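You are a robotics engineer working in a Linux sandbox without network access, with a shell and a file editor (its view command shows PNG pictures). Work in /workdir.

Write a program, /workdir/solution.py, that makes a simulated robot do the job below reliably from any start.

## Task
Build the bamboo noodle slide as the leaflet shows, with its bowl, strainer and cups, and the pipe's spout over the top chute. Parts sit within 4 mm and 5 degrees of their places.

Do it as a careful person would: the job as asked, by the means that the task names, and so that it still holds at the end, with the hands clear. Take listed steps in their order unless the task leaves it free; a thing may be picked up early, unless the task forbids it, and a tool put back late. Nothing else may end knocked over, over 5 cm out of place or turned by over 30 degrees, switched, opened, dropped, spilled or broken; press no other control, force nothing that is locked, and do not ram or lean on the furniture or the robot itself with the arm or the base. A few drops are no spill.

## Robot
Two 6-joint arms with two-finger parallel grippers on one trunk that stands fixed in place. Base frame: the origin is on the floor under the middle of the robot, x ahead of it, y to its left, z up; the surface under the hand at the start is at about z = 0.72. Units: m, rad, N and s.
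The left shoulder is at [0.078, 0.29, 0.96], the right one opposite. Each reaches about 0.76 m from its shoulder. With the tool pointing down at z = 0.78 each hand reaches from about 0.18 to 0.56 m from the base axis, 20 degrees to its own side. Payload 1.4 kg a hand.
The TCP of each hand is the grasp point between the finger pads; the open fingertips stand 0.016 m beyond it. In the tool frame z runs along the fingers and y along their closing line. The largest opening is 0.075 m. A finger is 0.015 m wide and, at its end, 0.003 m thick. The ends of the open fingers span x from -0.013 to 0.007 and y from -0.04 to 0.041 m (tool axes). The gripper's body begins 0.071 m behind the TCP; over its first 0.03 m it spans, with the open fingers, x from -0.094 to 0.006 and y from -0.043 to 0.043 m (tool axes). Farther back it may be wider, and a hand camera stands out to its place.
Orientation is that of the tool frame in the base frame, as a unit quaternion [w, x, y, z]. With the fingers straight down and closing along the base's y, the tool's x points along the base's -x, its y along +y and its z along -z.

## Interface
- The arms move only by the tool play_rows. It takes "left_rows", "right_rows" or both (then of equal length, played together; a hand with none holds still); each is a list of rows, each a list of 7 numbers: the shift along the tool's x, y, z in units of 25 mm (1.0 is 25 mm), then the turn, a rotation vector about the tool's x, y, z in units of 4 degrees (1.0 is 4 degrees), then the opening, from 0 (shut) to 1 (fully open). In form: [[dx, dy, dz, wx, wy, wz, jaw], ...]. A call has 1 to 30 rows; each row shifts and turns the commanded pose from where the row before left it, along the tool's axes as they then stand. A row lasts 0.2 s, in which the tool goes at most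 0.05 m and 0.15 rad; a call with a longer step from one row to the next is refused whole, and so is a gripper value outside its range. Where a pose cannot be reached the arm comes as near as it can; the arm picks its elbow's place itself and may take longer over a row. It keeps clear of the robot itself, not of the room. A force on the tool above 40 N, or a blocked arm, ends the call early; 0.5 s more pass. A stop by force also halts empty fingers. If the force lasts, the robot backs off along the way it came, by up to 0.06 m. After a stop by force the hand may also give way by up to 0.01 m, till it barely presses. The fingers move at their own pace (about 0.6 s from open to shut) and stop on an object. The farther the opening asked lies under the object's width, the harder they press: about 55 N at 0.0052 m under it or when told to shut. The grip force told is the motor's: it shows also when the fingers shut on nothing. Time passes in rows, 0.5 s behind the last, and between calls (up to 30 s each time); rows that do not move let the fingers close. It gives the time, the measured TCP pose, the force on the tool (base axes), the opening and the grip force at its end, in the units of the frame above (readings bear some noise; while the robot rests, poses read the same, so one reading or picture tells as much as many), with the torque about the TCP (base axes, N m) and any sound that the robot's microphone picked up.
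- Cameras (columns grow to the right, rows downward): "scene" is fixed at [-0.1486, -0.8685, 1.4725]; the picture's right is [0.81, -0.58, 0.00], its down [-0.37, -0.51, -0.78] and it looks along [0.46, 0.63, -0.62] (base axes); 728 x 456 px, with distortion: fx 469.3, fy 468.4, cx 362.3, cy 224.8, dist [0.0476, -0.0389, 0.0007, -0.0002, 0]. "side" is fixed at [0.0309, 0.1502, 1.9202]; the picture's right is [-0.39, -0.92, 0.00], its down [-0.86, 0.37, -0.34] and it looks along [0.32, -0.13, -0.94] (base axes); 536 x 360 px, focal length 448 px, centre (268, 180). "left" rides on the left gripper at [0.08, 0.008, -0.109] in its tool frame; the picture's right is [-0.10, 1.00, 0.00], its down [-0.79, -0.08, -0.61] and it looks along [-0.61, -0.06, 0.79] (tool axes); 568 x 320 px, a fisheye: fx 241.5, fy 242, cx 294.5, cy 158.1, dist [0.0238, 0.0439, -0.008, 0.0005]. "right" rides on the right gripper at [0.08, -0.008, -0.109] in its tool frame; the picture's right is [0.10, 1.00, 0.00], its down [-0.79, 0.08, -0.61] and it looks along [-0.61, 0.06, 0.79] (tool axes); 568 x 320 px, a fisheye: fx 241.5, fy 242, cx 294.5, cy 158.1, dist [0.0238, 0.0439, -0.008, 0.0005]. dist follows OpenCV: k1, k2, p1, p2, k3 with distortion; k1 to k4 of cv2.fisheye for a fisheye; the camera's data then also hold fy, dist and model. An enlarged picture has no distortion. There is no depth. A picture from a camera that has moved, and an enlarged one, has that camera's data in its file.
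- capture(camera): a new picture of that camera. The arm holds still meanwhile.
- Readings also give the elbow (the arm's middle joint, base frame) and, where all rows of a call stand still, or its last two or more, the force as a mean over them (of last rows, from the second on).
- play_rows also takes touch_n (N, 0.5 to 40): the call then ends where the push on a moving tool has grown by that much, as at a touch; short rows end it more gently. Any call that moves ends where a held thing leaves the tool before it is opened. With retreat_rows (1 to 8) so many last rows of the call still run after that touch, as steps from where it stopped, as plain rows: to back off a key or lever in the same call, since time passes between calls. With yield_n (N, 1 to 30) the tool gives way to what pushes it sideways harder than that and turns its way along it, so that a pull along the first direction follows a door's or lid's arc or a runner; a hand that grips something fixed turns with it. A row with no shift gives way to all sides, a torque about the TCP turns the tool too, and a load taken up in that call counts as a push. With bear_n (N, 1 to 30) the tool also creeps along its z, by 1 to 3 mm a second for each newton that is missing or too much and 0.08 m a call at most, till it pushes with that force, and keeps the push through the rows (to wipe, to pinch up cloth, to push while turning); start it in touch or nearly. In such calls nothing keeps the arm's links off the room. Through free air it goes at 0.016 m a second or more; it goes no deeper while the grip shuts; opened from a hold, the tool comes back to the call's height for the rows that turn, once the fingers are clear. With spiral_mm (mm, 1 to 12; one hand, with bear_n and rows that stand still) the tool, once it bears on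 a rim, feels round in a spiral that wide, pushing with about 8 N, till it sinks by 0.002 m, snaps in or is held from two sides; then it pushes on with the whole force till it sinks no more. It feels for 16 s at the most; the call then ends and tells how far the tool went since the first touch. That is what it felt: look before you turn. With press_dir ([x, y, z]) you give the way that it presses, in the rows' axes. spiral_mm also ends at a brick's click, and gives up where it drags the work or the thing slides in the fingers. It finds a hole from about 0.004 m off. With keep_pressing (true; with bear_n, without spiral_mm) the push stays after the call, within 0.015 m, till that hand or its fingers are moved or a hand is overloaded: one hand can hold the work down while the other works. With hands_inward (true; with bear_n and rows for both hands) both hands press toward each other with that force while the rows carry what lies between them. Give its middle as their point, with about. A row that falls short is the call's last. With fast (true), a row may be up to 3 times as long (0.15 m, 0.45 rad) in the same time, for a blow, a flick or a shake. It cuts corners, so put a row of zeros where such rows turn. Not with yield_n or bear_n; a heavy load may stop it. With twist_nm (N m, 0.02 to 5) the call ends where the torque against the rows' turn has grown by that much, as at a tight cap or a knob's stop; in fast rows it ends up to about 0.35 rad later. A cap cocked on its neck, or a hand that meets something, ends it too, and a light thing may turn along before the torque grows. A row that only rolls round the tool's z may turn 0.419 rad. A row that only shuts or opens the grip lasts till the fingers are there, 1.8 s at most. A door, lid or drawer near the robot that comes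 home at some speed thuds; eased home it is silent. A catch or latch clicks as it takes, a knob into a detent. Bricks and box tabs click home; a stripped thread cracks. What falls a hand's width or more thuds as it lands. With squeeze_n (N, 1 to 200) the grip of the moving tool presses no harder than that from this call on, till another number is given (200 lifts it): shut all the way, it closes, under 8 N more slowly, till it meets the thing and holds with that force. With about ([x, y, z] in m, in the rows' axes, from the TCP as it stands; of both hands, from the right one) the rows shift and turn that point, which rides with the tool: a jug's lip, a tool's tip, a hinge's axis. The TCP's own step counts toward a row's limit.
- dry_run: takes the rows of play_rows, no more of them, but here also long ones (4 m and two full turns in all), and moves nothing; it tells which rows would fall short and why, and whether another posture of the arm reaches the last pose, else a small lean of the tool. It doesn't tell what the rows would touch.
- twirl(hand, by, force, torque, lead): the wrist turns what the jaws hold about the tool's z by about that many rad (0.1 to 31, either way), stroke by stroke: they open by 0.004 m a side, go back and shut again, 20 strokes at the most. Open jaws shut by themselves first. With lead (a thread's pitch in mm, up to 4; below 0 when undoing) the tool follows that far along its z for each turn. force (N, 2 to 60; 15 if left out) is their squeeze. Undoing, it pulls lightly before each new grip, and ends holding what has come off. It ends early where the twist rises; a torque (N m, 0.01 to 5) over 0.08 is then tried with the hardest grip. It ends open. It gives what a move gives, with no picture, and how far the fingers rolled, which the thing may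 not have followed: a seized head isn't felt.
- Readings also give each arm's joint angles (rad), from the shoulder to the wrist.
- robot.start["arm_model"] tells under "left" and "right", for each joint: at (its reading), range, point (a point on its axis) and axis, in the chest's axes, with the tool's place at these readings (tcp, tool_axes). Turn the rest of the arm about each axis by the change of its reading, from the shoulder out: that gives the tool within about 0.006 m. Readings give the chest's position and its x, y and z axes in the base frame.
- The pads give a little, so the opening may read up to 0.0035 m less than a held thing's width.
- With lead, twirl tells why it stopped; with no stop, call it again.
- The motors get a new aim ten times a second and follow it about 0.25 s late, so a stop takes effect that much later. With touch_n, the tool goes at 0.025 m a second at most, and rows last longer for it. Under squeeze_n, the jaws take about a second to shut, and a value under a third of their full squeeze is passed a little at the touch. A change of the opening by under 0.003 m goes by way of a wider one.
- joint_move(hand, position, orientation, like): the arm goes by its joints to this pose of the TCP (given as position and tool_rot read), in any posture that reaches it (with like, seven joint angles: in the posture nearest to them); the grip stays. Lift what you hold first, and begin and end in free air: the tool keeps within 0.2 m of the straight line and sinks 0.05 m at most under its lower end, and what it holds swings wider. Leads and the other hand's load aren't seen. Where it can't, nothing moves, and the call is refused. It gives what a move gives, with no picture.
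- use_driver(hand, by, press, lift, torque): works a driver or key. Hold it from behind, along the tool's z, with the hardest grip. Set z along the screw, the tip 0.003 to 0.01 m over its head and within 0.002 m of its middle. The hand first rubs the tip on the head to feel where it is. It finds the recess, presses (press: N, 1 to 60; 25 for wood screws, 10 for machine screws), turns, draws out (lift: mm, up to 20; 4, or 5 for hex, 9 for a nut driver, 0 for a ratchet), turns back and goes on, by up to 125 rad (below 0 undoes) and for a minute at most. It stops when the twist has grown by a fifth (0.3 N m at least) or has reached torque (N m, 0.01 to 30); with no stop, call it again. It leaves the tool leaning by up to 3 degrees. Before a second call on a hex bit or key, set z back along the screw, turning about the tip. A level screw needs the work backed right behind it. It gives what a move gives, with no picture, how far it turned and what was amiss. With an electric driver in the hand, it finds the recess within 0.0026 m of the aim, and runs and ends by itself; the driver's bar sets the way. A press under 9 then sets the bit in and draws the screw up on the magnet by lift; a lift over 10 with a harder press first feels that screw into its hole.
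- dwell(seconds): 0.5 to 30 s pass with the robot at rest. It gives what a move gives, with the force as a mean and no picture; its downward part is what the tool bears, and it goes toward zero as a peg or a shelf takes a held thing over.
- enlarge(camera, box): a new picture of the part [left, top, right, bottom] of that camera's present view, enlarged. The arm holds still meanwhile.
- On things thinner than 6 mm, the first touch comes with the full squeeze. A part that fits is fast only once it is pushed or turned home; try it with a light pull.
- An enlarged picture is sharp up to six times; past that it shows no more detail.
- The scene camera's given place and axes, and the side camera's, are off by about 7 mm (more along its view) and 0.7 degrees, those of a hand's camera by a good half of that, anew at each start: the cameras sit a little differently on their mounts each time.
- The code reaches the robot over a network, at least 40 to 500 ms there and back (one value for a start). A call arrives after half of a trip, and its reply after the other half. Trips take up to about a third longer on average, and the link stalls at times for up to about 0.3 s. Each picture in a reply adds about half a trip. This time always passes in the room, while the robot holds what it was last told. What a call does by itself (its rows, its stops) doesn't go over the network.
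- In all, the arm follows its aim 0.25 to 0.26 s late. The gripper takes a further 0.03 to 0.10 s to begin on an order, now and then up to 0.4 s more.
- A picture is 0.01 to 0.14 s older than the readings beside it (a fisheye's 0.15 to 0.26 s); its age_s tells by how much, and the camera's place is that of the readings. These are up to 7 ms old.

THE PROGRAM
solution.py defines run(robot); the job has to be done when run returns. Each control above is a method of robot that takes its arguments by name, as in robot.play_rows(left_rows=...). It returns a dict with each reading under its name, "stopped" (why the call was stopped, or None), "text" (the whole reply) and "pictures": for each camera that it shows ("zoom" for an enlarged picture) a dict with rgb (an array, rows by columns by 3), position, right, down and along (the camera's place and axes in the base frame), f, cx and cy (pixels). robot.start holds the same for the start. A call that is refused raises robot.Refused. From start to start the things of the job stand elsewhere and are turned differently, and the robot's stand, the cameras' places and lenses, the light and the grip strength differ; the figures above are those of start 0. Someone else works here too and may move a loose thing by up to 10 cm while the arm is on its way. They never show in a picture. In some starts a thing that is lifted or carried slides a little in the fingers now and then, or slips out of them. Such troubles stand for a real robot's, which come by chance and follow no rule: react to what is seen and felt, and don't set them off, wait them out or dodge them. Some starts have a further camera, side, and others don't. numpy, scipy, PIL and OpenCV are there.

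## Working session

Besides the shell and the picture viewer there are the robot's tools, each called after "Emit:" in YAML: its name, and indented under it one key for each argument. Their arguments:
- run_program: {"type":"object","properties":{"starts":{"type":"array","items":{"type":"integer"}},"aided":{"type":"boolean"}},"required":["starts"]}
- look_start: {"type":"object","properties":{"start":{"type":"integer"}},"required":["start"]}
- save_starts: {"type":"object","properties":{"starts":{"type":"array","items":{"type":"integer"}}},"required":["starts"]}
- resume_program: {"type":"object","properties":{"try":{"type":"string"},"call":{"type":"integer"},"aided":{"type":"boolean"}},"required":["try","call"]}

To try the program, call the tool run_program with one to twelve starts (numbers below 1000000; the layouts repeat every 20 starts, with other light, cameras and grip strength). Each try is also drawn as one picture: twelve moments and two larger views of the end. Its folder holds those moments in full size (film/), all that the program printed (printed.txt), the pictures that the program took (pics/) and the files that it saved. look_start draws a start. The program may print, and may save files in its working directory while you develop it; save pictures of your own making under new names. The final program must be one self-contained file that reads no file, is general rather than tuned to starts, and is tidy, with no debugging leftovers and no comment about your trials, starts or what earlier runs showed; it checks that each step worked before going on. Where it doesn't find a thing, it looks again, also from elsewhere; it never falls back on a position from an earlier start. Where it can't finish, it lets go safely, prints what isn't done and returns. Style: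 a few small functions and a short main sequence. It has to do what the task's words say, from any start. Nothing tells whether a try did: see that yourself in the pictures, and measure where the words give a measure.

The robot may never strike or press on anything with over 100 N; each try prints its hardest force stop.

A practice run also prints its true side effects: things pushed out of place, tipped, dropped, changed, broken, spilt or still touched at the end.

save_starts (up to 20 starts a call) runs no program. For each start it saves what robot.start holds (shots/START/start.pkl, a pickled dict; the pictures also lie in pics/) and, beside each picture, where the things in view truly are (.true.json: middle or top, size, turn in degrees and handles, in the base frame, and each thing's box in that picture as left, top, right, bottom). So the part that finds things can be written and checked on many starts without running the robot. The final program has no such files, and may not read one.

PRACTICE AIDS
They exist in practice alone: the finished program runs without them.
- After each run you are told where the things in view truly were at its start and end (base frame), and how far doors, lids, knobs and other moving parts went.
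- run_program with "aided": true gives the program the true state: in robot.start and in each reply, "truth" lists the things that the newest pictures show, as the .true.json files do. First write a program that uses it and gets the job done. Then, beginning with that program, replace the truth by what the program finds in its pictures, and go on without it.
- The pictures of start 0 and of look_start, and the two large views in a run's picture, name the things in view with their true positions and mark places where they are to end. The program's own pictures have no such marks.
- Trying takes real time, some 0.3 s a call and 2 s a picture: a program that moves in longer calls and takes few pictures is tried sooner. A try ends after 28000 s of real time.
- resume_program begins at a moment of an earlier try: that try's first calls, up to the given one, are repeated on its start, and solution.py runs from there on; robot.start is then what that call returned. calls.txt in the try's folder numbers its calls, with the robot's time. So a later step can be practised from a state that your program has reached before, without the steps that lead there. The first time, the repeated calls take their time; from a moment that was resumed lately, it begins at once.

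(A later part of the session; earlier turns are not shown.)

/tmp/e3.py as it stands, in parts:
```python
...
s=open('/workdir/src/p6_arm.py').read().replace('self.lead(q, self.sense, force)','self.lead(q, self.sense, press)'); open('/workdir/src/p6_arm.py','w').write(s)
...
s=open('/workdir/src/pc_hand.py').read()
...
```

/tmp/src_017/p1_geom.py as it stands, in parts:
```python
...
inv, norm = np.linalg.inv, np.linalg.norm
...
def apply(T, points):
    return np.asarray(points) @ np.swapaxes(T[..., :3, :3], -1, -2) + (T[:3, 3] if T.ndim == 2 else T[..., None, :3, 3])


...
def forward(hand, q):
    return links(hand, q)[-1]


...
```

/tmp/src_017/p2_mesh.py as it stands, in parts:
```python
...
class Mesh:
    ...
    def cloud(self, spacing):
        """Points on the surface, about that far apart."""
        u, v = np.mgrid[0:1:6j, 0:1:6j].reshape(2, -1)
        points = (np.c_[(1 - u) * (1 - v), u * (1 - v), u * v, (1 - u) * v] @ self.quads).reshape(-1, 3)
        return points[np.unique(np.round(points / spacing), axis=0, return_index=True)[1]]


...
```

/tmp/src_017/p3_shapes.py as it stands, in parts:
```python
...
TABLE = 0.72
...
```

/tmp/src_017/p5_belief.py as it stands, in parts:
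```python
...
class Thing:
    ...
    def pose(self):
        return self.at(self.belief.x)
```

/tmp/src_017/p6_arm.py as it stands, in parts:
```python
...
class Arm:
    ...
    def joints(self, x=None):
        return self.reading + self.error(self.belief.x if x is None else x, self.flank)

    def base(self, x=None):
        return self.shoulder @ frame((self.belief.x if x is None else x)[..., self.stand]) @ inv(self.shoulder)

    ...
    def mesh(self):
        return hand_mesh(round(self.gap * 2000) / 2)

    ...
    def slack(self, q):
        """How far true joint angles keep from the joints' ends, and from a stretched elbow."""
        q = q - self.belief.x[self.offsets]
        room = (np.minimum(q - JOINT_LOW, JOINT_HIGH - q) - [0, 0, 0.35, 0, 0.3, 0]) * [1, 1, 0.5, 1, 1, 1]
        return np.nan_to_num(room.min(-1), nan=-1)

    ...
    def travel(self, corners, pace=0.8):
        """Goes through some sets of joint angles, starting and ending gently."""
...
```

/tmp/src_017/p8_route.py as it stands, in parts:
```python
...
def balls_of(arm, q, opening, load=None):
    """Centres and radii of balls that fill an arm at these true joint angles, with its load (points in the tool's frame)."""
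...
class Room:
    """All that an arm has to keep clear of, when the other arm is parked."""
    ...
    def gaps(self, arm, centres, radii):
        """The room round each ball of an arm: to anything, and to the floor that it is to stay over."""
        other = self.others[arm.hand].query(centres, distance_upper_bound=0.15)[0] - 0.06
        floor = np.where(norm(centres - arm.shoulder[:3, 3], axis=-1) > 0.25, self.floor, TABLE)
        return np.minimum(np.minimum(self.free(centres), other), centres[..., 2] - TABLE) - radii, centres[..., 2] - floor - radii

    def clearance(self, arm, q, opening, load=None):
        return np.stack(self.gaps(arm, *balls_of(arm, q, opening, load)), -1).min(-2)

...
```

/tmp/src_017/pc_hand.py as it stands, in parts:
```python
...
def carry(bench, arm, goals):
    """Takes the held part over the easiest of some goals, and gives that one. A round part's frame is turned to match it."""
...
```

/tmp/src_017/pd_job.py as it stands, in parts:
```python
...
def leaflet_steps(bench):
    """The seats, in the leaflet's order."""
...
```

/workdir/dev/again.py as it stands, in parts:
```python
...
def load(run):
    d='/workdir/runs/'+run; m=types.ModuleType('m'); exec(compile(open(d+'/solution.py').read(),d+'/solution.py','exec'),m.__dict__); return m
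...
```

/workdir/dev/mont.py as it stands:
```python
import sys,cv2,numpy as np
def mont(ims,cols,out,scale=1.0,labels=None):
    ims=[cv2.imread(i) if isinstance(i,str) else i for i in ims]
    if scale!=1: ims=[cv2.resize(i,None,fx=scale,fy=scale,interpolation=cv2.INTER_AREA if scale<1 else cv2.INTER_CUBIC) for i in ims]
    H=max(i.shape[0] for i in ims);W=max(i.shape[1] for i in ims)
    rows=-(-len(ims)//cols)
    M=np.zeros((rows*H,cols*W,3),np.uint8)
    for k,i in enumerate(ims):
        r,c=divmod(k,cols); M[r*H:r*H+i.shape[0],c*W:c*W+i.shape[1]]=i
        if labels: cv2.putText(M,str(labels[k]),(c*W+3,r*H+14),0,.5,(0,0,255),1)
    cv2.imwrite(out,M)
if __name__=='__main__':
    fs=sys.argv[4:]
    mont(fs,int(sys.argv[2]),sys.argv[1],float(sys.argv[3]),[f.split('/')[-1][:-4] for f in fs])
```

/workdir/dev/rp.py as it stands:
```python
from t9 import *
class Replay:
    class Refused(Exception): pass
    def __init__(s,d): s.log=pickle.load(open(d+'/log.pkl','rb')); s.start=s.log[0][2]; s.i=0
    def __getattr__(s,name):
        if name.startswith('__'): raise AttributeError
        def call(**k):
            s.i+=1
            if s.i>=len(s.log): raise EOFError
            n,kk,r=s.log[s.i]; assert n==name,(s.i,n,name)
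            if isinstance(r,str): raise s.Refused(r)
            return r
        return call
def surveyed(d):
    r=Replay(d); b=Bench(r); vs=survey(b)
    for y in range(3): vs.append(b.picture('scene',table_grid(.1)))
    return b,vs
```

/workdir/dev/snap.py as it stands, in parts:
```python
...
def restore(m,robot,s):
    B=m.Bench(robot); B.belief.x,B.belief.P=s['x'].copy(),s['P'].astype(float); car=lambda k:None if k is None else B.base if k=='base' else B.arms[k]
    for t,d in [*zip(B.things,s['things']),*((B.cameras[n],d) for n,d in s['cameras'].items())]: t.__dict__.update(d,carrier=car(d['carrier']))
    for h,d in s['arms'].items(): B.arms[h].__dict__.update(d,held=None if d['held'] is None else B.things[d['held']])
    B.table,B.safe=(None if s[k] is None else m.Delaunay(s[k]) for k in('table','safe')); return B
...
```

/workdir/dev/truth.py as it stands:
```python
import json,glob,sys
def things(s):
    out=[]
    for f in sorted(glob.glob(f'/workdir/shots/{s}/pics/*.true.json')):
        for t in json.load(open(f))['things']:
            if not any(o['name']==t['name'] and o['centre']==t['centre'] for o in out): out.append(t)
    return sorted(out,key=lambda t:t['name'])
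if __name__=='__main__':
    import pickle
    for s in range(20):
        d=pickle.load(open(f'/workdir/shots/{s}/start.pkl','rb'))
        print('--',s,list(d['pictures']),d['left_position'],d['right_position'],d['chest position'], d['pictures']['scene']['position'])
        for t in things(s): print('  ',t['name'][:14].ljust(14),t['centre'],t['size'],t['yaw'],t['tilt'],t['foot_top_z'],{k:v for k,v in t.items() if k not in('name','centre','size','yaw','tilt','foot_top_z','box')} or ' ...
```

```bash
cd /workdir/dev; cat t51.py; cat again.py; cat snap.py; cat ed.py
```

```text
from again import *
L=pickle.load(open('/workdir/runs/'+sys.argv[1]+'/log.pkl','rb')); a,b=int(sys.argv[2]),int(sys.argv[3])
for i in range(a,b):
    n,k,x=L[i]
    if isinstance(x,str): print(i,n,x); continue
    tr=x['truth']['things'] if isinstance(x['truth'],dict) else x['truth']
    print(i,n,len(k.get('left_rows',k.get('right_rows',[]))),x.get('time'),x.get('stopped'),x.get('left_finger_gap'),x.get('right_finger_gap'),[ (t['name'],t['centre'],t['tilt']) for t in tr if sys.argv[4] in t['name']])
    if x.get('stopped'): print(x['text'][:700])
"""again(run, n): replays a run with its own solution.py up to (not incl.) call n; gives module, bench, frames' locals, log."""
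import pickle, sys, types, numpy as np, cv2, time
from mont import mont
np.set_printoptions(precision=4,suppress=True,linewidth=190)
class Replay:
    class Refused(Exception): pass
    def __init__(s,d,n): s.log=pickle.load(open(d+'/log.pkl','rb')); s.start=s.log[0][2]; s.i=0; s.n=n
    def __getattr__(s,name):
        if name.startswith('__'): raise AttributeError
        def call(**k):
            if s.i+1>=min(s.n,len(s.log)): raise EOFError
            s.i+=1
            n,kk,r=s.log[s.i]; assert n==name,(s.i,n,name)
            if isinstance(r,str): raise s.Refused(r)
            return r
        return call
def load(run):
    d='/workdir/runs/'+run; m=types.ModuleType('m'); exec(compile(open(d+'/solution.py').read(),d+'/solution.py','exec'),m.__dict__); return m
def again(run,n,patch=None):
    m=load(run); r=Replay('/workdir/runs/'+run,n); m.note=lambda *a:None; loc={}
    if patch: patch(m,r)
    try: m.main(r)
    except EOFError:
        tb=sys.exc_info()[2]
        while tb: loc.update(tb.tb_frame.f_locals); tb=tb.tb_next
    return m,loc.get('bench'),loc,r
def truth(r,i=None):
    for k in range(r.i if i is None else i,-1,-1):
        x=r.log[k][2]
        if isinstance(x,dict) and 'truth' in x: return x['truth']['things'] if isinstance(x['truth'],dict) else x['truth']
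def overlay(m,view,solids,k=1,n=None):
    im=cv2.resize(view.picture['rgb'][:,:,::-1],None,fx=k,fy=k,interpolation=cv2.INTER_CUBIC); sk=m.Sketch(view,solids)
    for i in range(n or len(solids)):
        p,_,s=sk.edges(i,3000)
        for u in view.project(m.apply(solids[i].pose,p)): cv2.circle(im,tuple(np.round((u+.5)*k-.5).astype(int)),int(k>=3),(255,0,255),-1)
    return im
"""replays runs and stores every learn(): prior state, so that it can be looked at or refitted -> /tmp/snap/RUN.pkl"""
from again import *
import os,copy
os.makedirs('/tmp/snap',exist_ok=True)
def state(m,bench):
    B=bench
    key=lambda c: None if c is None else c.hand if hasattr(c,'hand') else 'base'
    th=lambda t:dict(lost=t.lost,anchor=t.anchor,offset=getattr(t,'offset',None),carrier=key(t.carrier))
    return copy.deepcopy(dict(x=B.belief.x,P=B.belief.P.astype('f4'),things=[th(t) for t in B.things],cameras={n:th(t) for n,t in B.cameras.items()},
        arms={h:dict(held=None if a.held is None else B.things.index(a.held),**{k:getattr(a,k) for k in('origin','opening','sense','flank','reading','command','gap','told','force')}) for h,a in B.arms.items()},
        table=B.table and B.table.points,safe=B.safe and B.safe.points))
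def restore(m,robot,s):
    B=m.Bench(robot); B.belief.x,B.belief.P=s['x'].copy(),s['P'].astype(float); car=lambda k:None if k is None else B.base if k=='base' else B.arms[k]
    for t,d in [*zip(B.things,s['things']),*((B.cameras[n],d) for n,d in s['cameras'].items())]: t.__dict__.update(d,carrier=car(d['carrier']))
    for h,d in s['arms'].items(): B.arms[h].__dict__.update(d,held=None if d['held'] is None else B.things[d['held']])
    B.table,B.safe=(None if s[k] is None else m.Delaunay(s[k]) for k in('table','safe')); return B
if __name__=='__main__':
  for run in sys.argv[1:]:
    S=[]
    def patch(m,r):
        learn=m._learn
        def traced(self,name,view,things):
            s=dict(state(m,self),i=r.i,name=name,pic=next(k for k in range(r.i,-1,-1) if isinstance(r.log[k][2],dict) and any(p is view.picture for p in r.log[k][2].get('pictures',{}).values())),which=[self.things.index(t) if t in self.things else t.hand for t in things])
            out=learn(self,name,view,things); s['shares']=[out.get(t) for t in things]; s['after']=[t.pose for t in things]; S.append(s); return out
        m.Bench.learn=traced
    t=time.time()
    try: again(run,99999,patch)
    except AssertionError as e: print('diverged',e)
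    pickle.dump(S,open('/tmp/snap/%s.pkl'%run,'wb')); print(run,len(S),S[-1]['i'],time.time()-t,flush=True)
def sub(f,a,b):
    p='/workdir/src/'+f; s=open(p).read(); assert s.count(a)==1,(f,a,s.count(a)); open(p,'w').write(s.replace(a,b))
def between(f,a,b,new):
    p='/workdir/src/'+f; s=open(p).read(); assert s.count(a)==1,(f,a,s.count(a)); i=s.index(a); j=s.index(b,i+1) if b else len(s); open(p,'w').write(s[:i]+new+s[j:])
```

```bash
cd /workdir/dev; (OMP_NUM_THREADS=1 python snap.py 017_start117 017_start115 017_start102 017_start112 > /tmp/s1.txt 2>&1 &  OMP_NUM_THREADS=1 python snap.py 017_start111 017_start118 017_start107 017_start113 > /tmp/s2.txt 2>&1 &) ; cd ..; grep -v " see " runs/017_start117/notes.txt | awk '$1>=105 && $1<=170 || $1>=338 && $1<=372 || $1>=530' | cut -c1-140
```

```text
107 266s move bowl right 1.82 [20.8 -40.7 37.3 | -39.9 156.6 18.4] True
114 286s at grasp [-1.0 -0.7 -1.0 | 0.3 0.1 -0.0]
115 288s gap 0.0044
119 290s in hand bowl 3 5 0.55 0.55 0.48 0.44 0.4 0.551
119 290s slid [-1.6 0.0 2.2 | -2.2 -0.8 4.6]
119 290s SETBACK the right arm has no free way
125 304s in hand bowl 3 5 0.53 0.53 0.48 0.38 0.17 0.533
125 304s slid [3.3 0.2 -2.0 | 1.4 -0.3 3.4]
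128 311s set bowl [-0.4 -1.9 -1.5 | -0.2 0.1 0.0] [ 0.6 -0.7  2.2]
131 314s released bowl [0.0 -0.5 -0.2 | 0.8 -0.3 -0.0]
131 314s SETBACK the right arm has no free way
135 314s move bowl right 2.74 [20.9 -40.7 37.4 | -40.5 158.4 17.8] True
141 327s at grasp [-1.2 -0.8 -0.3 | 0.1 0.1 -0.0]
142 328s gap 0.0047
146 331s in hand bowl 3 5 0.58 0.59 0.5 0.43 0.18 0.591
146 331s slid [-0.3 -0.7 1.8 | -1.1 0.9 4.6]
146 331s SETBACK the right arm has no free way
152 344s in hand bowl 3 5 0.56 0.55 0.49 0.31 0.16 0.557
152 344s slid [-0.2 0.3 -0.2 | -0.1 -0.1 -0.4]
155 351s set bowl [-0.3 -0.8 -1.2 | -0.2 0.0 0.0] [-0.5  0.1  5. ]
158 354s released bowl [0.1 -0.2 0.1 | 0.3 -0.2 -0.0]
158 354s SETBACK the right arm has no free way
162 354s move bowl right 4.06 [30.0 -34.3 36.4 | -51.2 133.2 29.4] True
168 367s at grasp [-0.0 -0.5 -0.2 | -0.0 0.2 -0.1]
169 368s gap 0.0039
338 675s move yellow right 2.52 [-3.8 5.1 91.6 | 59.6 117.8 -28.3] True
344 698s at grasp [0.1 0.1 0.6 | -0.1 -0.0 0.1]
345 699s gap 0.0226
349 701s in hand yellow 3 5 0.83 0.83 0.77 0.39 0.39 0.83
349 701s slid [0.8 0.6 -1.6 | 0.4 0.1 0.8]
353 709s in hand yellow 2 5 0.69 0.7 0.62 0.28 0.34 0.698
353 709s slid [-0.2 0.1 0.9 | 0.4 -0.4 0.1]
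355 712s SETBACK the yellow or the base does not show where it should be
361 725s in hand yellow 2 5 0.7 0.7 0.3 0.23 0.36 0.699
361 725s slid [0.5 -0.1 -1.4 | 0.2 -0.2 0.4]
364 731s set yellow [-3.7 1.9 0.2 | 0.6 0.6 0.0] [-0.9 -1.2  3.5]
367 735s released yellow [-1.7 1.5 0.1 | -0.2 -0.5 -0.0]
371 735s move yellow left 1.97 [1.4 -2.4 79.8 | -142.2 82.1 32.3] True
532 982s move pipe left 3.83 [-8.2 -8.7 168.0 | -36.6 84.5 36.6] True
544 1000s at grasp [-1.6 0.1 -0.5 | 0.1 -0.2 -0.0]
545 1001s gap 0.0226
549 1004s in hand pipe 3 5 0.53 0.52 0.46 0.42 0.31 0.532
549 1004s slid [-2.4 0.8 -0.6 | -0.9 -0.2 -0.2]
551 1004s SETBACK the left arm has no free way
557 1016s in hand pipe 3 5 0.65 0.62 0.5 0.3 0.31 0.646
557 1016s slid [-0.5 0.3 0.6 | 1.3 0.1 -0.1]
568 1026s set pipe [12.5 6.8 14.8 | 2.0 -3.4 0.0] [-3.3  6.   3.1]
577 1030s SETBACK the pipe did not stay where it was put
583 1030s sighted pipe [ 0.405 -0.346  0.732] 6.12e-17 0.697
583 1030s sought 0 pipe [ 0.405 -0.346  0.732]
583 1030s move pipe right 11 [-1.1 13.6 142.5 | 72.1 78.3 -61.5] False
598 1066s at grasp [-1.7 -0.3 -0.3 | 0.1 -0.3 0.1]
599 1067s gap 0.0226
603 1070s in hand pipe 3 5 0.75 0.75 0.69 0.58 0.31 0.752
603 1070s slid [-0.9 0.1 0.9 | 0.8 -0.1 0.3]
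611 1084s in hand pipe 3 5 0.63 0.62 0.37 0.35 0.33 0.629
611 1084s slid [1.2 -0.1 -2.8 | 0.3 0.1 0.1]
618 1092s set pipe [-3.1 -2.3 0.7 | -0.6 0.8 0.2] [-1.4 -2.5  3.2]
624 1095s released pipe [-2.1 -1.8 0.4 | 0.1 -0.2 -0.4]
628 1095s move pipe right 7.54 [-4.3 7.6 167.1 | 128.1 -75.1 53.1] False
641 1120s at grasp [0.9 0.9 -0.8 | -0.3 0.1 -0.1]
642 1121s gap 0.0226
646 1124s in hand pipe 3 7 0.47 0.48 0.43 0.27 0.24 0.477
646 1124s slid [1.4 0.9 -0.6 | 0.3 0.3 -0.7]
653 1130s in hand pipe 3 10 0.4 0.42 0.36 0.22 0.24 0.416
653 1130s slid [-1.3 -0.2 1.3 | -2.0 0.1 1.1]
666 1139s set pipe [-1.4 -1.0 0.4 | -0.2 0.2 0.0] [0.5 0.5 2.8]
675 1142s released pipe [-1.3 -0.7 0.3 | -0.1 -0.3 -0.4]
679 1142s move pipe left 3.28 [-4.0 -1.6 137.3 | -166.4 -31.9 -42.4] True
683 1157s SETBACK the pipe is not where it was
689 1157s sighted pipe [0.25  0.004 0.72 ] 1 0.179
691 1157s sighted pipe [ 0.193 -0.337  0.732] 6.12e-17 0.312
693 1157s sighted pipe [ 0.194 -0.286  0.732] 6.12e-17 0.291
695 1157s sighted pipe [ 0.195 -0.231  0.732] 6.12e-17 0.308
697 1157s sighted pipe [ 0.607 -0.633  0.732] 6.12e-17 0.381
699 1157s sighted pipe [ 0.639 -0.635  0.732] 6.12e-17 0.342
701 1157s sighted pipe [ 0.412 -0.636  0.732] 6.12e-17 0.505
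703 1157s sighted pipe [0.25  0.005 0.72 ] 1 0.22
705 1157s sighted pipe [ 0.195 -0.336  0.732] 6.12e-17 0.318
707 1157s sighted pipe [ 0.194 -0.286  0.732] 6.12e-17 0.302
709 1157s sighted pipe [ 0.196 -0.229  0.732] 6.12e-17 0.312
711 1157s sighted pipe [ 0.612 -0.634  0.732] 6.12e-17 0.358
713 1157s sighted pipe [ 0.414 -0.636  0.732] 6.12e-17 0.488
713 1157s sought 0 pipe [ 0.412 -0.636  0.732]
713 1157s move pipe right 12 [-1.6 -13.4 44.1 | -58.4 65.8 67.7] False
717 1194s SETBACK the pipe is not where it was
723 1194s sighted pipe [ 0.252 -0.001  0.72 ] 1 0.745
725 1194s sought 0 pipe [ 0.252 -0.001  0.72 ]
725 1194s move pipe left 6.51 [-2.6 -1.2 161.8 | -167.3 -37.6 -34.7] True
746 1229s at grasp [0.4 0.4 -0.5 | -0.2 -0.1 0.3]
747 1230s gap 0.0229
751 1232s in hand pipe 3 5 0.76 0.76 0.7 0.68 0.33 0.761
751 1232s slid [0.9 0.8 -0.0 | 0.4 0.1 0.4]
755 1232s SETBACK the left arm has no free way
756 1238s SETBACK the left arm does not reach there
```

View /workdir/runs/017_start117/film.png

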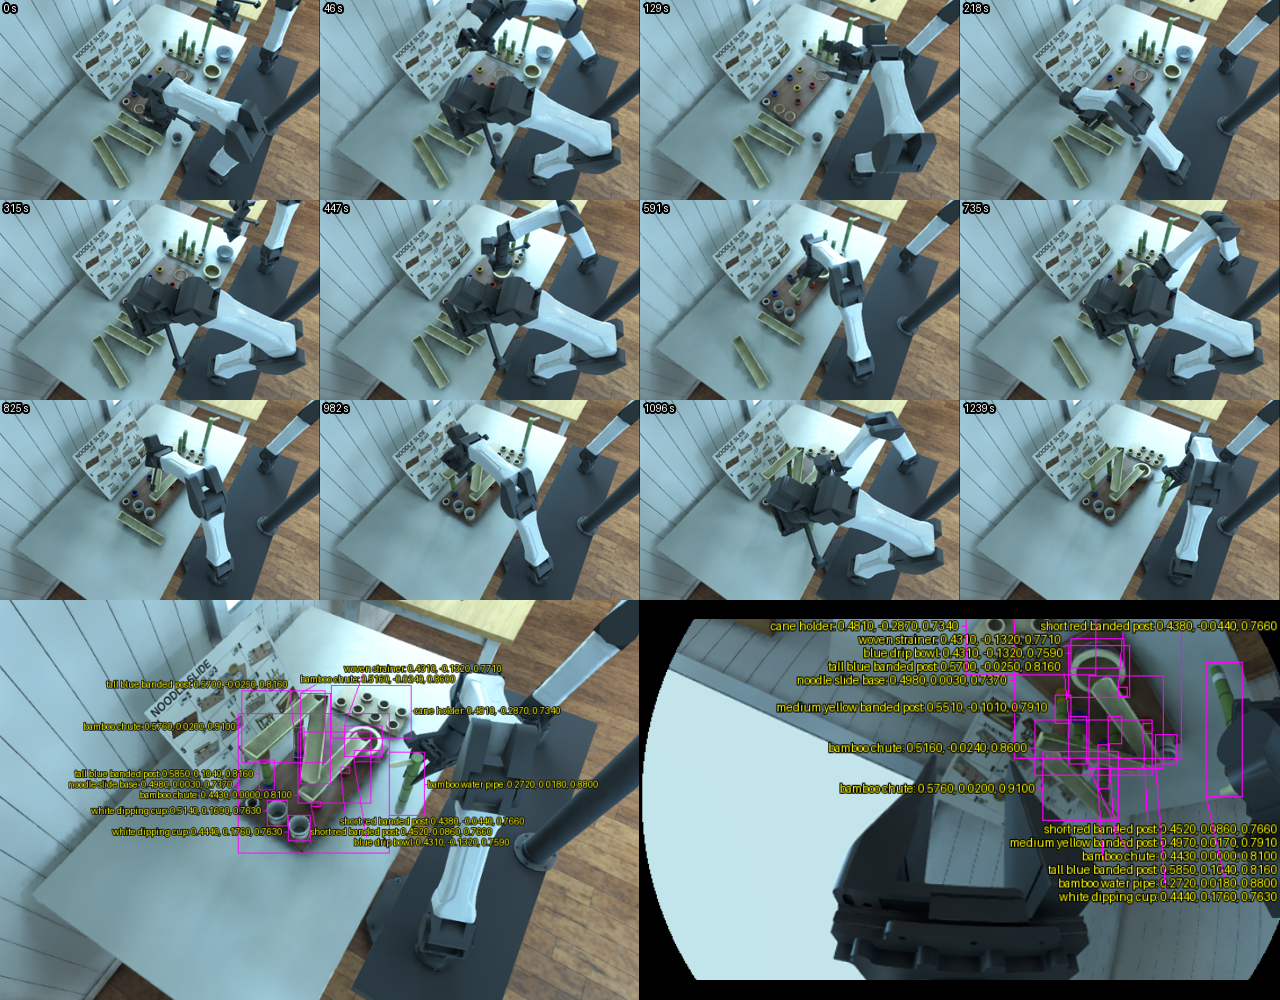

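```bash
sleep 420; cat /tmp/s1.txt /tmp/s2.txt; cd /workdir; grep -v " see " runs/017_start111/notes.txt | awk '$1>=470' | cut -c1-140 | grep -E "move|SETB|set |releas"; cat dev/sv.py dev/t9.py | head -40
```

```text
Setback: the right arm has no free way
Setback: the right arm has no free way
Setback: the right arm has no free way
Setback: the right arm has no free way
Setback: the yellow or the base does not show where it should be
Setback: the left arm has no free way
Setback: the pipe did not stay where it was put
Setback: the pipe is not where it was
Setback: the pipe is not where it was
Setback: the left arm has no free way
Setback: the left arm does not reach there
Not in place: the pipe
017_start117 1066 755 350.1116578578949
Setback: the left arm has no free way
Setback: the left arm has no free way
Setback: the left arm has no free way
The slide is built.
017_start111 1014 680 202.00035047531128
471 857s released pipe [1.4 1.2 1.1 | -0.1 -0.6 0.2]
475 857s move pipe left 1.99 [-4.0 -3.0 126.2 | -33.5 100.6 25.8] True
495 886s SETBACK the left arm has no free way
509 909s set pipe [2.7 0.2 0.4 | 0.4 -0.5 -0.1] [-2.1  3.2  2. ]
516 914s released pipe [2.2 -0.0 0.8 | -0.1 -0.0 -0.1]
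520 914s move pipe left 3.34 [-7.2 -4.7 164.3 | -29.9 100.7 23.4] True
540 937s SETBACK the left arm has no free way
555 961s set pipe [1.9 2.0 0.4 | 0.2 -0.4 0.3] [0.1 2.8 1.9]
562 966s released pipe [1.8 1.2 0.6 | -0.0 0.0 0.1]
566 966s move pipe left 4.9 [-9.8 -4.5 177.5 | -24.7 112.3 16.0] True
587 990s SETBACK the left arm has no free way
600 1012s set pipe [2.4 1.0 0.9 | 0.7 -0.2 -0.2] [-0.9  1.   2.3]
606 1017s released pipe [2.3 0.4 0.9 | 0.0 0.1 -0.3]
610 1017s move pipe left 5.62 [-6.9 -4.1 129.5 | -24.6 89.5 23.8] True
667 1084s released pipe [-0.3 -0.0 -0.0 | -0.0 -0.2 -1.7]
import json,pickle,glob,sys,os,time
sys.path.insert(0,'/workdir/dev')
for _f in sorted(glob.glob('/workdir/src/p?_*.py')): exec(compile(open(_f).read(),_f,'exec'))
from mont import mont
from truth import things
np.set_printoptions(precision=4,suppress=True,linewidth=190)
from sv import *
KEY={'noodle':'base','short':'red','medium':'yellow','tall':'blue','bamboo water':'pipe','white':'cup','blue':'bowl','woven':'strainer','bamboo chute':'chute','cane':'holder'}
def true_poses(ts):
    out=[]
    for t in ts:
        m=[v for k,v in KEY.items() if t['name'].startswith(k)]
        if not m: continue
        m=m[0]; T=shift(*t['centre'][:2],t['foot_top_z'][0])@turn(2,np.radians(t['yaw']))
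        if m=='pipe': T=T@shift(-.0225)
        if t['tilt']>60: T=shift(*t['centre'])@turn(2,np.radians(t['yaw']))@turn(0,np.pi/2*(-1 if t['yaw']==4 else 1))@shift(z=-.028)
        out.append((m,T))
    return out
class Dummy:
    Refused=KeyError
    def __init__(s,n): s.start=pickle.load(open(f'/workdir/shots/{n}/start.pkl','rb'))
def synth(view,solids):
    sk=Sketch(view,solids); return np.clip(sk.colour[sk.faces],0,255).astype('u1')[:,:,::-1].copy()
def overlay(view,solids,k=1,which=None):
    im=cv2.resize(view.picture['rgb'][:,:,::-1],None,fx=k,fy=k,interpolation=cv2.INTER_CUBIC); sk=Sketch(view,solids)
    for i in range(len(solids)):
        p,n,s=sk.edges(i,3000)
        for u in view.project(apply(solids[i].pose,p)): cv2.circle(im,tuple(np.round((u+.5)*k-.5).astype(int)),int(k>=2),(255,0,255),-1)
    return im
if __name__=='__main__':
    b=Bench(Dummy(3))
    for m,T in true_poses(things(3)): b.add(m,T,np.zeros(6))
    def Q(q1,q2,q3,tilt,q5,q6): return np.array([q1,q2,q3,np.pi-tilt-q2-q3,np.pi/2+q5,q6])
    ims=[]
    for q in[Q(0,-.25,1.55,.5,.25,-.6),Q(-.2,.35,1.0,.35,-.2,1.3),Q(.15,.45,.85,.45,-.1,-1.7),Q(.75,.1,1.25,.4,-.45,.3),Q(.5,-.1,1.35,.5,.3,.9)]:
        for h in('right','left'):
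            a=b.arms[h]; a.reading=q.copy(); a.command=q.copy()
        for h in('right','left'):
            a=b.arms[h]; P=np.concatenate([apply(s.pose,s.mesh.quads).reshape(-1,3) for s in a.limbs()[2:]+[a]])
            print(h,q.round(2),a.pose[:3,3].round(2),'low %.3f ymax %.2f'%(P[:,2].min(),abs(P[:,1]).max()),'slack %.2f'%a.slack(q))
```

```bash
cd /workdir/dev; cat > t55.py <<'E'
"""travel failures from snapshots: RUN:CALL:SEAT ..."""
import sv
from sv import *
from again import Replay
from snap import restore
sv.note=lambda *a:None
def at(run,i):
    S=pickle.load(open('/tmp/snap/%s.pkl'%run,'rb')); s=[s for s in S if s['i']<=i][-1]
    class R: start=pickle.load(open('/workdir/runs/'+run+'/log.pkl','rb'))[0][2]; Refused=KeyError
    B=restore(sv,R,s)
    for a in B.arms.values():
        if a.held: a.hold=a.held.kind; a.taken=inv(a.pose)@a.held.pose
    return B
def case(run,i,k):
    B=at(run,i); seats=leaflet_steps(B); arm=next(a for a in B.arms.values() if a.held); got=[]
    old=sv.travel; sv.travel=lambda b,a,g,f=TABLE: got.append(g)
    carry(B,arm,seats[k].pose[None]); sv.travel=old
    return B,arm,got[0]
if __name__=='__main__':
  C={}
  for c in sys.argv[1:]:
    run,i,k=c.split(':'); B,arm,goal=case('017_start'+run,int(i),int(k)); start=arm.joints()
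    room=Room(B); load=apply(inv(arm.pose)@arm.held.pose,arm.held.mesh.cloud(.012))
    print(c,'start',start,'goal',goal,'\n slack',arm.slack(np.array([start,goal])),'ends',room.clearance(arm,np.array([start,goal]),arm.gap,load).ravel())
    for q in start,goal:
        c_,r=balls_of(arm,q,arm.gap,load); g=room.gaps(arm,c_,r)[0]; j=g.argmin(); print('  tool',(arm.base()@forward(arm.hand,q))[:3,3],'z',(forward(arm.hand,q))[:3,2],'worst ball',j,len(r),c_[j],r[j],g[j])
    arm.travel=lambda corners,pace:print('  OK',np.array(corners))
    t=time.time()
    try: travel(B,arm,goal)
    except Setback as e: print(' ',e)
    print('  t',time.time()-t)
E
OMP_NUM_THREADS=1 python t55.py 117:119:2 117:551:13 117:755:13 111:495:13 111:540:13 111:587:13
```

```text
117:119:2 start [-0.6616  0.3046  2.2725  0.5747  1.1879 -1.1439] goal [ 0.2871  0.5486  1.7984  0.5206  1.3453 -0.4105] 
 slack [0.2183 0.4553] ends [0.0333 0.0374 0.023  0.057 ]
  tool [ 0.3003 -0.4413  0.7961] z [ 0.2221  0.3006 -0.9275] worst ball 41 370 [ 0.3586 -0.4358  0.8873] 0.014 0.0332995445810547
  tool [ 0.4576 -0.1681  0.8169] z [ 0.1896  0.2891 -0.9383] worst ball 63 370 [ 0.4808 -0.221   0.8797] 0.014 0.023014892768353945
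  the right arm has no free way
  t 3.9106695652008057
117:551:13 start [ 1.0554  1.3522  0.6526 -0.431   1.3876  0.0204] goal [-0.0118  0.652   1.9969 -1.0615  0.6793 -0.0018] 
 slack [0.1295 0.3406] ends [0.0302 0.0413 0.0118 0.057 ]
  tool [ 0.4025 -0.3749  0.9306] z [ 0.3262 -0.9453 -0.0029] worst ball 39 350 [ 0.3331 -0.3258  1.0138] 0.014 0.03017261720723935
  tool [0.5819 0.1808 0.9463] z [ 0.6373 -0.7705 -0.0104] worst ball 301 350 [0.5886 0.16   0.9187] 0.002 0.0117828773758626
  the left arm has no free way
  t 4.585361957550049
117:755:13 start [ 1.2013  0.7193  1.2134  1.4895  1.8498 -0.782 ] goal [0.0545 1.0233 0.6201 1.3607 1.1906 1.993 ] 
 slack [0.0241 0.1113] ends [0.038  0.0409 0.0117 0.057 ]
  tool [0.2507 0.0021 0.9249] z [ 0.1606  0.3478 -0.9237] worst ball 0 350 [0.0642 0.2718 0.9776] 0.042 0.038
  tool [0.5879 0.1746 0.941 ] z [ 0.1068 -0.3775 -0.9198] worst ball 301 350 [0.5875 0.1592 0.9187] 0.002 0.011740534755945262
  the left arm has no free way
  t 3.1822149753570557
111:495:13 start [ 1.0498  1.1056  1.0741 -0.336   1.1473 -0.0994] goal [ 0.2173  0.8151  1.5594 -0.4542  0.8255 -0.2362] 
 slack [0.3499 0.519 ] ends [0.038  0.0402 0.0114 0.057 ]
  tool [ 0.3503 -0.335   0.8866] z [ 0.0806 -0.966  -0.2457] worst ball 0 350 [0.0757 0.2694 0.9701] 0.042 0.038
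  tool [0.6226 0.0706 0.9033] z [ 0.528  -0.8111 -0.2517] worst ball 301 350 [0.6246 0.055  0.9187] 0.002 0.011436318311968535
  the left arm has no free way
  t 5.235619306564331
111:540:13 start [ 1.0344  0.9863  1.1561 -0.3211  1.3779 -0.0323] goal [ 0.1959  0.7602  1.485  -0.3038  0.7408 -0.2669] 
 slack [0.3901 0.4349] ends [0.026  0.0401 0.0114 0.057 ]
  tool [ 0.3889 -0.3121  0.9256] z [ 0.3211 -0.9153 -0.2432] worst ball 39 350 [ 0.3264 -0.2846  1.023 ] 0.014 0.026046523572436267
  tool [0.621  0.0747 0.9425] z [ 0.4734 -0.8463 -0.2444] worst ball 301 350 [0.625  0.0554 0.9188] 0.002 0.011396673236216353
  the left arm has no free way
  t 5.792670726776123
111:587:13 start [ 1.0357  0.8171  1.2579 -0.07    1.4458 -0.0353] goal [ 0.1933  0.8614  1.0557  0.3681  0.6866 -0.5714] 
 slack [0.4398 0.3387] ends [0.0208 0.0395 0.0113 0.057 ]
  tool [ 0.3758 -0.2689  0.9379] z [ 0.3518 -0.8379 -0.4175] worst ball 39 350 [ 0.3194 -0.2624  1.0425] 0.014 0.020753693784000396
  tool [0.6216 0.078  0.9554] z [ 0.3214 -0.851  -0.4153] worst ball 301 350 [0.625  0.0556 0.9187] 0.002 0.011344389620460612
  the left arm has no free way
  t 4.308882236480713
```

```bash
cd /workdir/dev; python t51.py 017_start117 550 578 pipe | cut -c1-200; grep -E "^5[56][0-9] " ../runs/017_start117/notes.txt | uniq -c | cut -c1-150; cat /tmp/s1.txt /tmp/s2.txt | grep 017
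```

```text
550 enlarge 0 None None None None [('bamboo water pipe', [0.397, -0.408, 0.88], 0)]
551 enlarge 0 None None None None [('bamboo water pipe', [0.397, -0.408, 0.88], 0)]
552 play_rows 1 1010.6 None 0.0226 0.0385 [('bamboo water pipe', [0.397, -0.409, 0.882], 0)]
553 play_rows 9 1013.0 None 0.0226 0.0385 [('bamboo water pipe', [0.397, -0.408, 0.906], 0)]
554 play_rows 12 1016.1 None 0.0226 0.0385 [('bamboo water pipe', [0.401, -0.35, 0.879], 0)]
555 capture 0 None None None None [('bamboo water pipe', [0.401, -0.35, 0.879], 0)]
556 enlarge 0 None None None None [('bamboo water pipe', [0.401, -0.35, 0.879], 0)]
557 enlarge 0 None None None None [('bamboo water pipe', [0.401, -0.35, 0.879], 0)]
558 enlarge 0 None None None None [('bamboo water pipe', [0.401, -0.35, 0.879], 0)]
559 enlarge 0 None None None None [('bamboo water pipe', [0.401, -0.35, 0.879], 0)]
560 enlarge 0 None None None None [('bamboo water pipe', [0.401, -0.35, 0.879], 0)]
561 enlarge 0 None None None None [('bamboo water pipe', [0.401, -0.35, 0.879], 0)]
562 play_rows 14 1021.4 None 0.0226 0.0385 [('bamboo water pipe', [0.4, -0.355, 0.867], 2)]
563 capture 0 None None None None [('bamboo water pipe', [0.4, -0.355, 0.867], 2)]
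564 enlarge 0 None None None None [('bamboo water pipe', [0.4, -0.355, 0.867], 2)]
565 enlarge 0 None None None None [('bamboo water pipe', [0.4, -0.355, 0.867], 2)]
566 enlarge 0 None None None None [('bamboo water pipe', [0.4, -0.355, 0.867], 2)]
567 enlarge 0 None None None None [('bamboo water pipe', [0.4, -0.355, 0.867], 2)]
568 play_rows 13 1025.8 None 0.0226 0.0385 [('bamboo water pipe', [0.402, -0.356, 0.854], 4)]
569 play_rows 1 1026.7 None 0.0387 0.0385 [('bamboo water pipe', [0.404, -0.463, 0.759], 67)]
570 play_rows 11 1029.5 None 0.0387 0.0385 [('bamboo water pipe', [0.414, -0.466, 0.73], 90)]
571 capture 0 None None None None [('bamboo water pipe', [0.414, -0.466, 0.73], 90)]
572 enlarge 0 None None None None [('bamboo water pipe', [0.414, -0.466, 0.73], 90)]
573 enlarge 0 None None None None [('bamboo water pipe', [0.414, -0.466, 0.73], 90)]
574 enlarge 0 None None None None [('bamboo water pipe', [0.414, -0.466, 0.73], 90)]
575 enlarge 0 None None None None [('bamboo water pipe', [0.414, -0.466, 0.73], 90)]
576 enlarge 0 None None None None [('bamboo water pipe', [0.414, -0.466, 0.73], 90)]
577 enlarge 0 None None None None [('bamboo water pipe', [0.414, -0.466, 0.73], 90)]
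      1 550 1004s    see scene pipe 0.47
      1 551 1004s    see side pipe 0.70
      1 551 1004s SETBACK the left arm has no free way
      1 557 1016s    see left pipe 0.58
      1 557 1016s    see side pipe 0.77
      1 557 1016s    see scene pipe 0.60
      1 557 1016s    see left pipe 0.50
      1 557 1016s    see side pipe 0.75
      1 557 1016s    see scene pipe 0.60
      1 557 1016s    see left pipe 0.46
      1 557 1016s    see side pipe 0.60
      1 557 1016s    see scene pipe 0.56
      1 557 1016s    see left pipe 0.45
      1 557 1016s    see side pipe 0.51
      1 557 1016s    see scene pipe 0.06
      1 557 1016s    see left pipe 0.36
      1 557 1016s    see side pipe 0.22
      1 557 1016s    see scene pipe 0.46
      1 557 1016s in hand pipe 3 5 0.65 0.62 0.5 0.3 0.31 0.646
      1 557 1016s    see left pipe 0.58
      1 557 1016s    see side pipe 0.77
      1 557 1016s    see scene pipe 0.60
      1 557 1016s slid [-0.5 0.3 0.6 | 1.3 0.1 -0.1]
      1 558 1016s    see scene pipe 0.30
      1 559 1016s    see right pipe 0.46
      1 560 1016s    see left pipe 0.60
      1 561 1016s    see side pipe 0.76
      1 563 1021s    see left pipe 0.51
      1 564 1021s    see scene pipe 0.44
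      1 565 1021s    see right pipe 0.52
      1 566 1021s    see left pipe 0.64
      1 567 1021s    see side pipe 0.64
      1 568 1026s set pipe [12.5 6.8 14.8 | 2.0 -3.4 0.0] [-3.3  6.   3.1]
017_start117 1066 755 350.1116578578949
017_start115 827 558 136.58644080162048
017_start111 1014 680 202.00035047531128
017_start118 1018 684 266.824501991272
```

```bash
cd /workdir; grep -E "sought . (holder|leaflet)" runs/01[567]_*/notes.txt | sed 's/runs.//; s/.notes.txt//' | cut -c1-110; cat dev/t13.py
```

```text
015_start20:27 63s sought 2 holder [ 0.425 -0.397  0.72 ]
015_start20:27 63s sought 2 leaflet [ 0.588 -0.154  0.72 ]
015_start21:27 67s sought 2 holder [ 0.542 -0.365  0.72 ]
015_start21:27 67s sought 2 leaflet [ 0.69  -0.017  0.72 ]
015_start26:27 63s sought 2 holder [ 0.41  -0.329  0.72 ]
015_start26:27 63s sought 2 leaflet [ 0.601 -0.115  0.72 ]
015_start27:26 60s sought 2 holder [ 0.541 -0.39   0.72 ]
015_start27:26 60s sought 2 leaflet [ 0.717 -0.094  0.72 ]
015_start28:26 61s sought 2 holder [ 0.591 -0.407  0.72 ]
015_start28:26 61s sought 2 leaflet [ 0.737 -0.076  0.72 ]
015_start29:26 59s sought 2 holder [ 0.547 -0.286  0.72 ]
015_start29:26 59s sought 2 leaflet [0.706 0.067 0.72 ]
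015_start36:25 58s sought 2 holder True
015_start36:25 58s sought 2 leaflet [ 0.702 -0.036  0.72 ]
015_start36:49 152s sought 3 holder True
015_start36:77 204s sought 0 holder True
015_start36:120 274s sought 0 holder [ 0.556 -0.626  0.72 ]
015_start36:170 355s sought 0 holder True
015_start36:197 410s sought 0 holder True
015_start36:220 457s sought 0 holder True
015_start36:251 518s sought 0 holder [ 0.557 -0.63   0.72 ]
015_start36:405 765s sought 0 holder True
015_start36:430 813s sought 0 holder [ 0.544 -0.238  0.72 ]
015_start38:26 64s sought 2 holder True
015_start38:26 64s sought 2 leaflet [ 0.757 -0.091  0.72 ]
015_start38:51 170s sought 3 holder True
015_start38:75 224s sought 0 holder True
015_start38:105 275s sought 0 holder True
015_start38:142 344s sought 0 holder True
015_start38:168 391s sought 0 holder True
015_start38:243 543s sought 0 holder True
015_start38:270 599s sought 0 holder True
015_start38:297 656s sought 0 holder True
015_start38:330 721s sought 0 holder True
015_start38:407 869s sought 0 holder True
015_start38:431 918s sought 0 holder True
015_start38:457 970s sought 0 holder True
015_start38:502 1055s sought 0 holder True
015_start38:527 1126s sought 0 holder True
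015_start38:556 1184s sought 0 holder True
015_start38:584 1235s sought 0 holder True
015_start38:613 1296s sought 0 holder True
015_start38:654 1354s sought 0 holder True
015_start38:696 1417s sought 0 holder True
015_start38:752 1479s sought 0 holder True
015_start38:764 1492s sought 0 holder True
015_start38:768 1492s sought 0 holder True
015_start38:772 1492s sought 0 holder True
015_start38:776 1492s sought 0 holder True
015_start38:780 1492s sought 0 holder True
015_start38:784 1492s sought 0 holder True
015_start43:24 65s sought 2 holder True
015_start43:24 65s sought 2 leaflet [ 0.75  -0.058  0.72 ]
015_start43:49 172s sought 3 holder [ 0.618 -0.386  0.72 ]
015_start54:26 58s sought 2 holder [ 0.536 -0.412  0.72 ]
015_start54:26 58s sought 2 leaflet [ 0.711 -0.062  0.72 ]
016_start40:28 64s sought 2 holder [ 0.429 -0.399  0.72 ]
016_start40:28 64s sought 2 leaflet [ 0.581 -0.154  0.72 ]
016_start63:27 69s sought 2 holder True
016_start63:27 69s sought 2 leaflet [ 0.74  -0.039  0.72 ]
016_start63:52 174s sought 3 holder [ 0.615 -0.373  0.72 ]
017_start102:24 65s sought 2 holder [ 0.558 -0.471  0.72 ]
017_start102:24 65s sought 2 leaflet [ 0.672 -0.069  0.72 ]
017_start104:27 79s sought 2 holder [ 0.579 -0.289  0.72 ]
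017_start104:27 79s sought 2 leaflet [ 0.748 -0.106  0.72 ]
017_start105:24 57s sought 2 holder True
017_start105:24 57s sought 2 leaflet [ 0.646 -0.06   0.72 ]
017_start105:49 161s sought 3 holder True
017_start107:27 66s sought 2 holder [ 0.541 -0.387  0.72 ]
017_start107:27 66s sought 2 leaflet [ 0.711 -0.09   0.72 ]
017_start110:27 64s sought 2 holder True
017_start110:27 64s sought 2 leaflet [ 0.739 -0.035  0.72 ]
017_start110:52 167s sought 3 holder True
017_start111:27 70s sought 2 holder [ 0.551 -0.422  0.72 ]
017_start111:27 70s sought 2 leaflet [ 0.718 -0.115  0.72 ]
017_start112:27 66s sought 2 holder [ 0.541 -0.336  0.72 ]
017_start112:27 66s sought 2 leaflet [ 0.726 -0.01   0.72 ]
017_start113:27 67s sought 2 holder [ 0.548 -0.462  0.72 ]
017_start113:27 67s sought 2 leaflet [ 0.681 -0.08   0.72 ]
017_start115:24 60s sought 2 holder [ 0.623 -0.402  0.72 ]
017_start115:24 60s sought 2 leaflet [ 0.746 -0.037  0.72 ]
017_start117:25 57s sought 2 holder True
017_start117:25 57s sought 2 leaflet [ 0.678 -0.013  0.72 ]
017_start117:51 165s sought 3 holder True
017_start118:26 62s sought 2 holder True
017_start118:26 62s sought 2 leaflet [ 0.752 -0.086  0.72 ]
017_start118:52 170s sought 3 holder True
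017_start119:27 68s sought 2 holder [ 0.496 -0.418  0.72 ]
017_start119:27 68s sought 2 leaflet [ 0.65  -0.178  0.72 ]
from rp import *
for d in sys.argv[1:]:
    n=int(d.split('start')[1])%20; t=time.time(); b,vs=surveyed('/workdir/runs/'+d); TP=true_poses(things(n))
    B=[T for k,T in TP if k=='base'][0]; C=B@inv(b.base.pose); zs=vs[-3:]; vs=vs[:-3]; out=[]; b.table=table_top([Scan(v) for v in vs]); out.append(str(b.table.points.min(0).round(2))+str(b.table.points.max(0).round(2))); b.fixed=['scene']; b.picture=lambda n,p: zs[0]
    for kind in KIT:
        th=Thing(b.belief,kind); b.things.append(th); seek(b,vs,th)
        if th.lost: out.append(kind+' LOST'); continue
        T=C@th.pose; ds=[(norm(T[:3,3]-U[:3,3]),U) for k,U in TP if k==kind]; o='%s %.2f'%(kind[:3],evidence(vs,th,[o for o in b.known() if o is not th]))
        if ds:
            e,U=min(ds,key=lambda x:x[0]); out.append(o+'(%d%s)'%(e*1e3,'' if kind in ROUND else ',%d°'%np.degrees(wrap(yaw_of(T)-yaw_of(U)))))
        else: out.append(o+'(%.3f,%.3f,%d)'%(T[0,3]-B[0,3],T[1,3]-B[1,3],np.degrees(yaw_of(T))))
    print(d,'%.0fs'%(time.time()-t),*out,flush=True)
    pickle.dump([(t.kind,C@t.pose) for t in b.known()],open(f'/workdir/dev/found_{n}.pkl','wb'))
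```

```bash
cd /workdir/dev; cat rp.py; python - <<'E'
from sv import *
for n in range(20):
    ts=things(n); h=[t for t in ts if 'holder' in t['name']]; p=[t for t in ts if t['name'].startswith(('medium','tall'))]
    print(n,[ (t['centre'][:2],t['yaw']) for t in h],np.mean([t['centre'][:2] for t in p],0),len(p))
E
```

```text
from t9 import *
class Replay:
    class Refused(Exception): pass
    def __init__(s,d): s.log=pickle.load(open(d+'/log.pkl','rb')); s.start=s.log[0][2]; s.i=0
    def __getattr__(s,name):
        if name.startswith('__'): raise AttributeError
        def call(**k):
            s.i+=1
            if s.i>=len(s.log): raise EOFError
            n,kk,r=s.log[s.i]; assert n==name,(s.i,n,name)
            if isinstance(r,str): raise s.Refused(r)
            return r
        return call
def surveyed(d):
    r=Replay(d); b=Bench(r); vs=survey(b)
    for y in range(3): vs.append(b.picture('scene',table_grid(.1)))
    return b,vs
0 [([0.432, -0.397], -97.0)] [ 0.4325 -0.397 ] 4
1 [([0.539, -0.37], -91.0)] [ 0.5393 -0.3705] 4
2 [([0.555, -0.464], -95.0)] [ 0.5555 -0.4645] 4
3 [([0.617, -0.38], -91.0)] [ 0.6175 -0.38  ] 4
4 [([0.577, -0.298], -91.0)] [ 0.577 -0.298] 4
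5 [([0.482, -0.261], -86.0)] [ 0.482  -0.2607] 4
6 [([0.414, -0.328], -88.0)] [ 0.414 -0.328] 4
7 [([0.54, -0.387], -90.0)] [ 0.54  -0.387] 4
8 [([0.594, -0.407], -94.0)] [ 0.594  -0.4075] 4
9 [([0.546, -0.286], -96.0)] [ 0.546  -0.2858] 4
10 [([0.541, -0.33], -90.0)] [ 0.5415 -0.33  ] 4
11 [([0.546, -0.42], -84.0)] [ 0.5463 -0.42  ] 4
12 [([0.54, -0.337], -90.0)] [ 0.54  -0.337] 4
13 [([0.551, -0.46], -87.0)] [ 0.551  -0.4595] 4
14 [([0.533, -0.408], -89.0)] [ 0.5335 -0.4075] 4
15 [([0.621, -0.402], -83.0)] [ 0.6213 -0.4022] 4
16 [([0.547, -0.241], -90.0)] [ 0.547  -0.2405] 4
17 [([0.482, -0.289], -89.0)] [ 0.4825 -0.2895] 4
18 [([0.492, -0.383], -97.0)] [ 0.4915 -0.3828] 4
19 [([0.504, -0.418], -90.0)] [ 0.504 -0.418] 4
```

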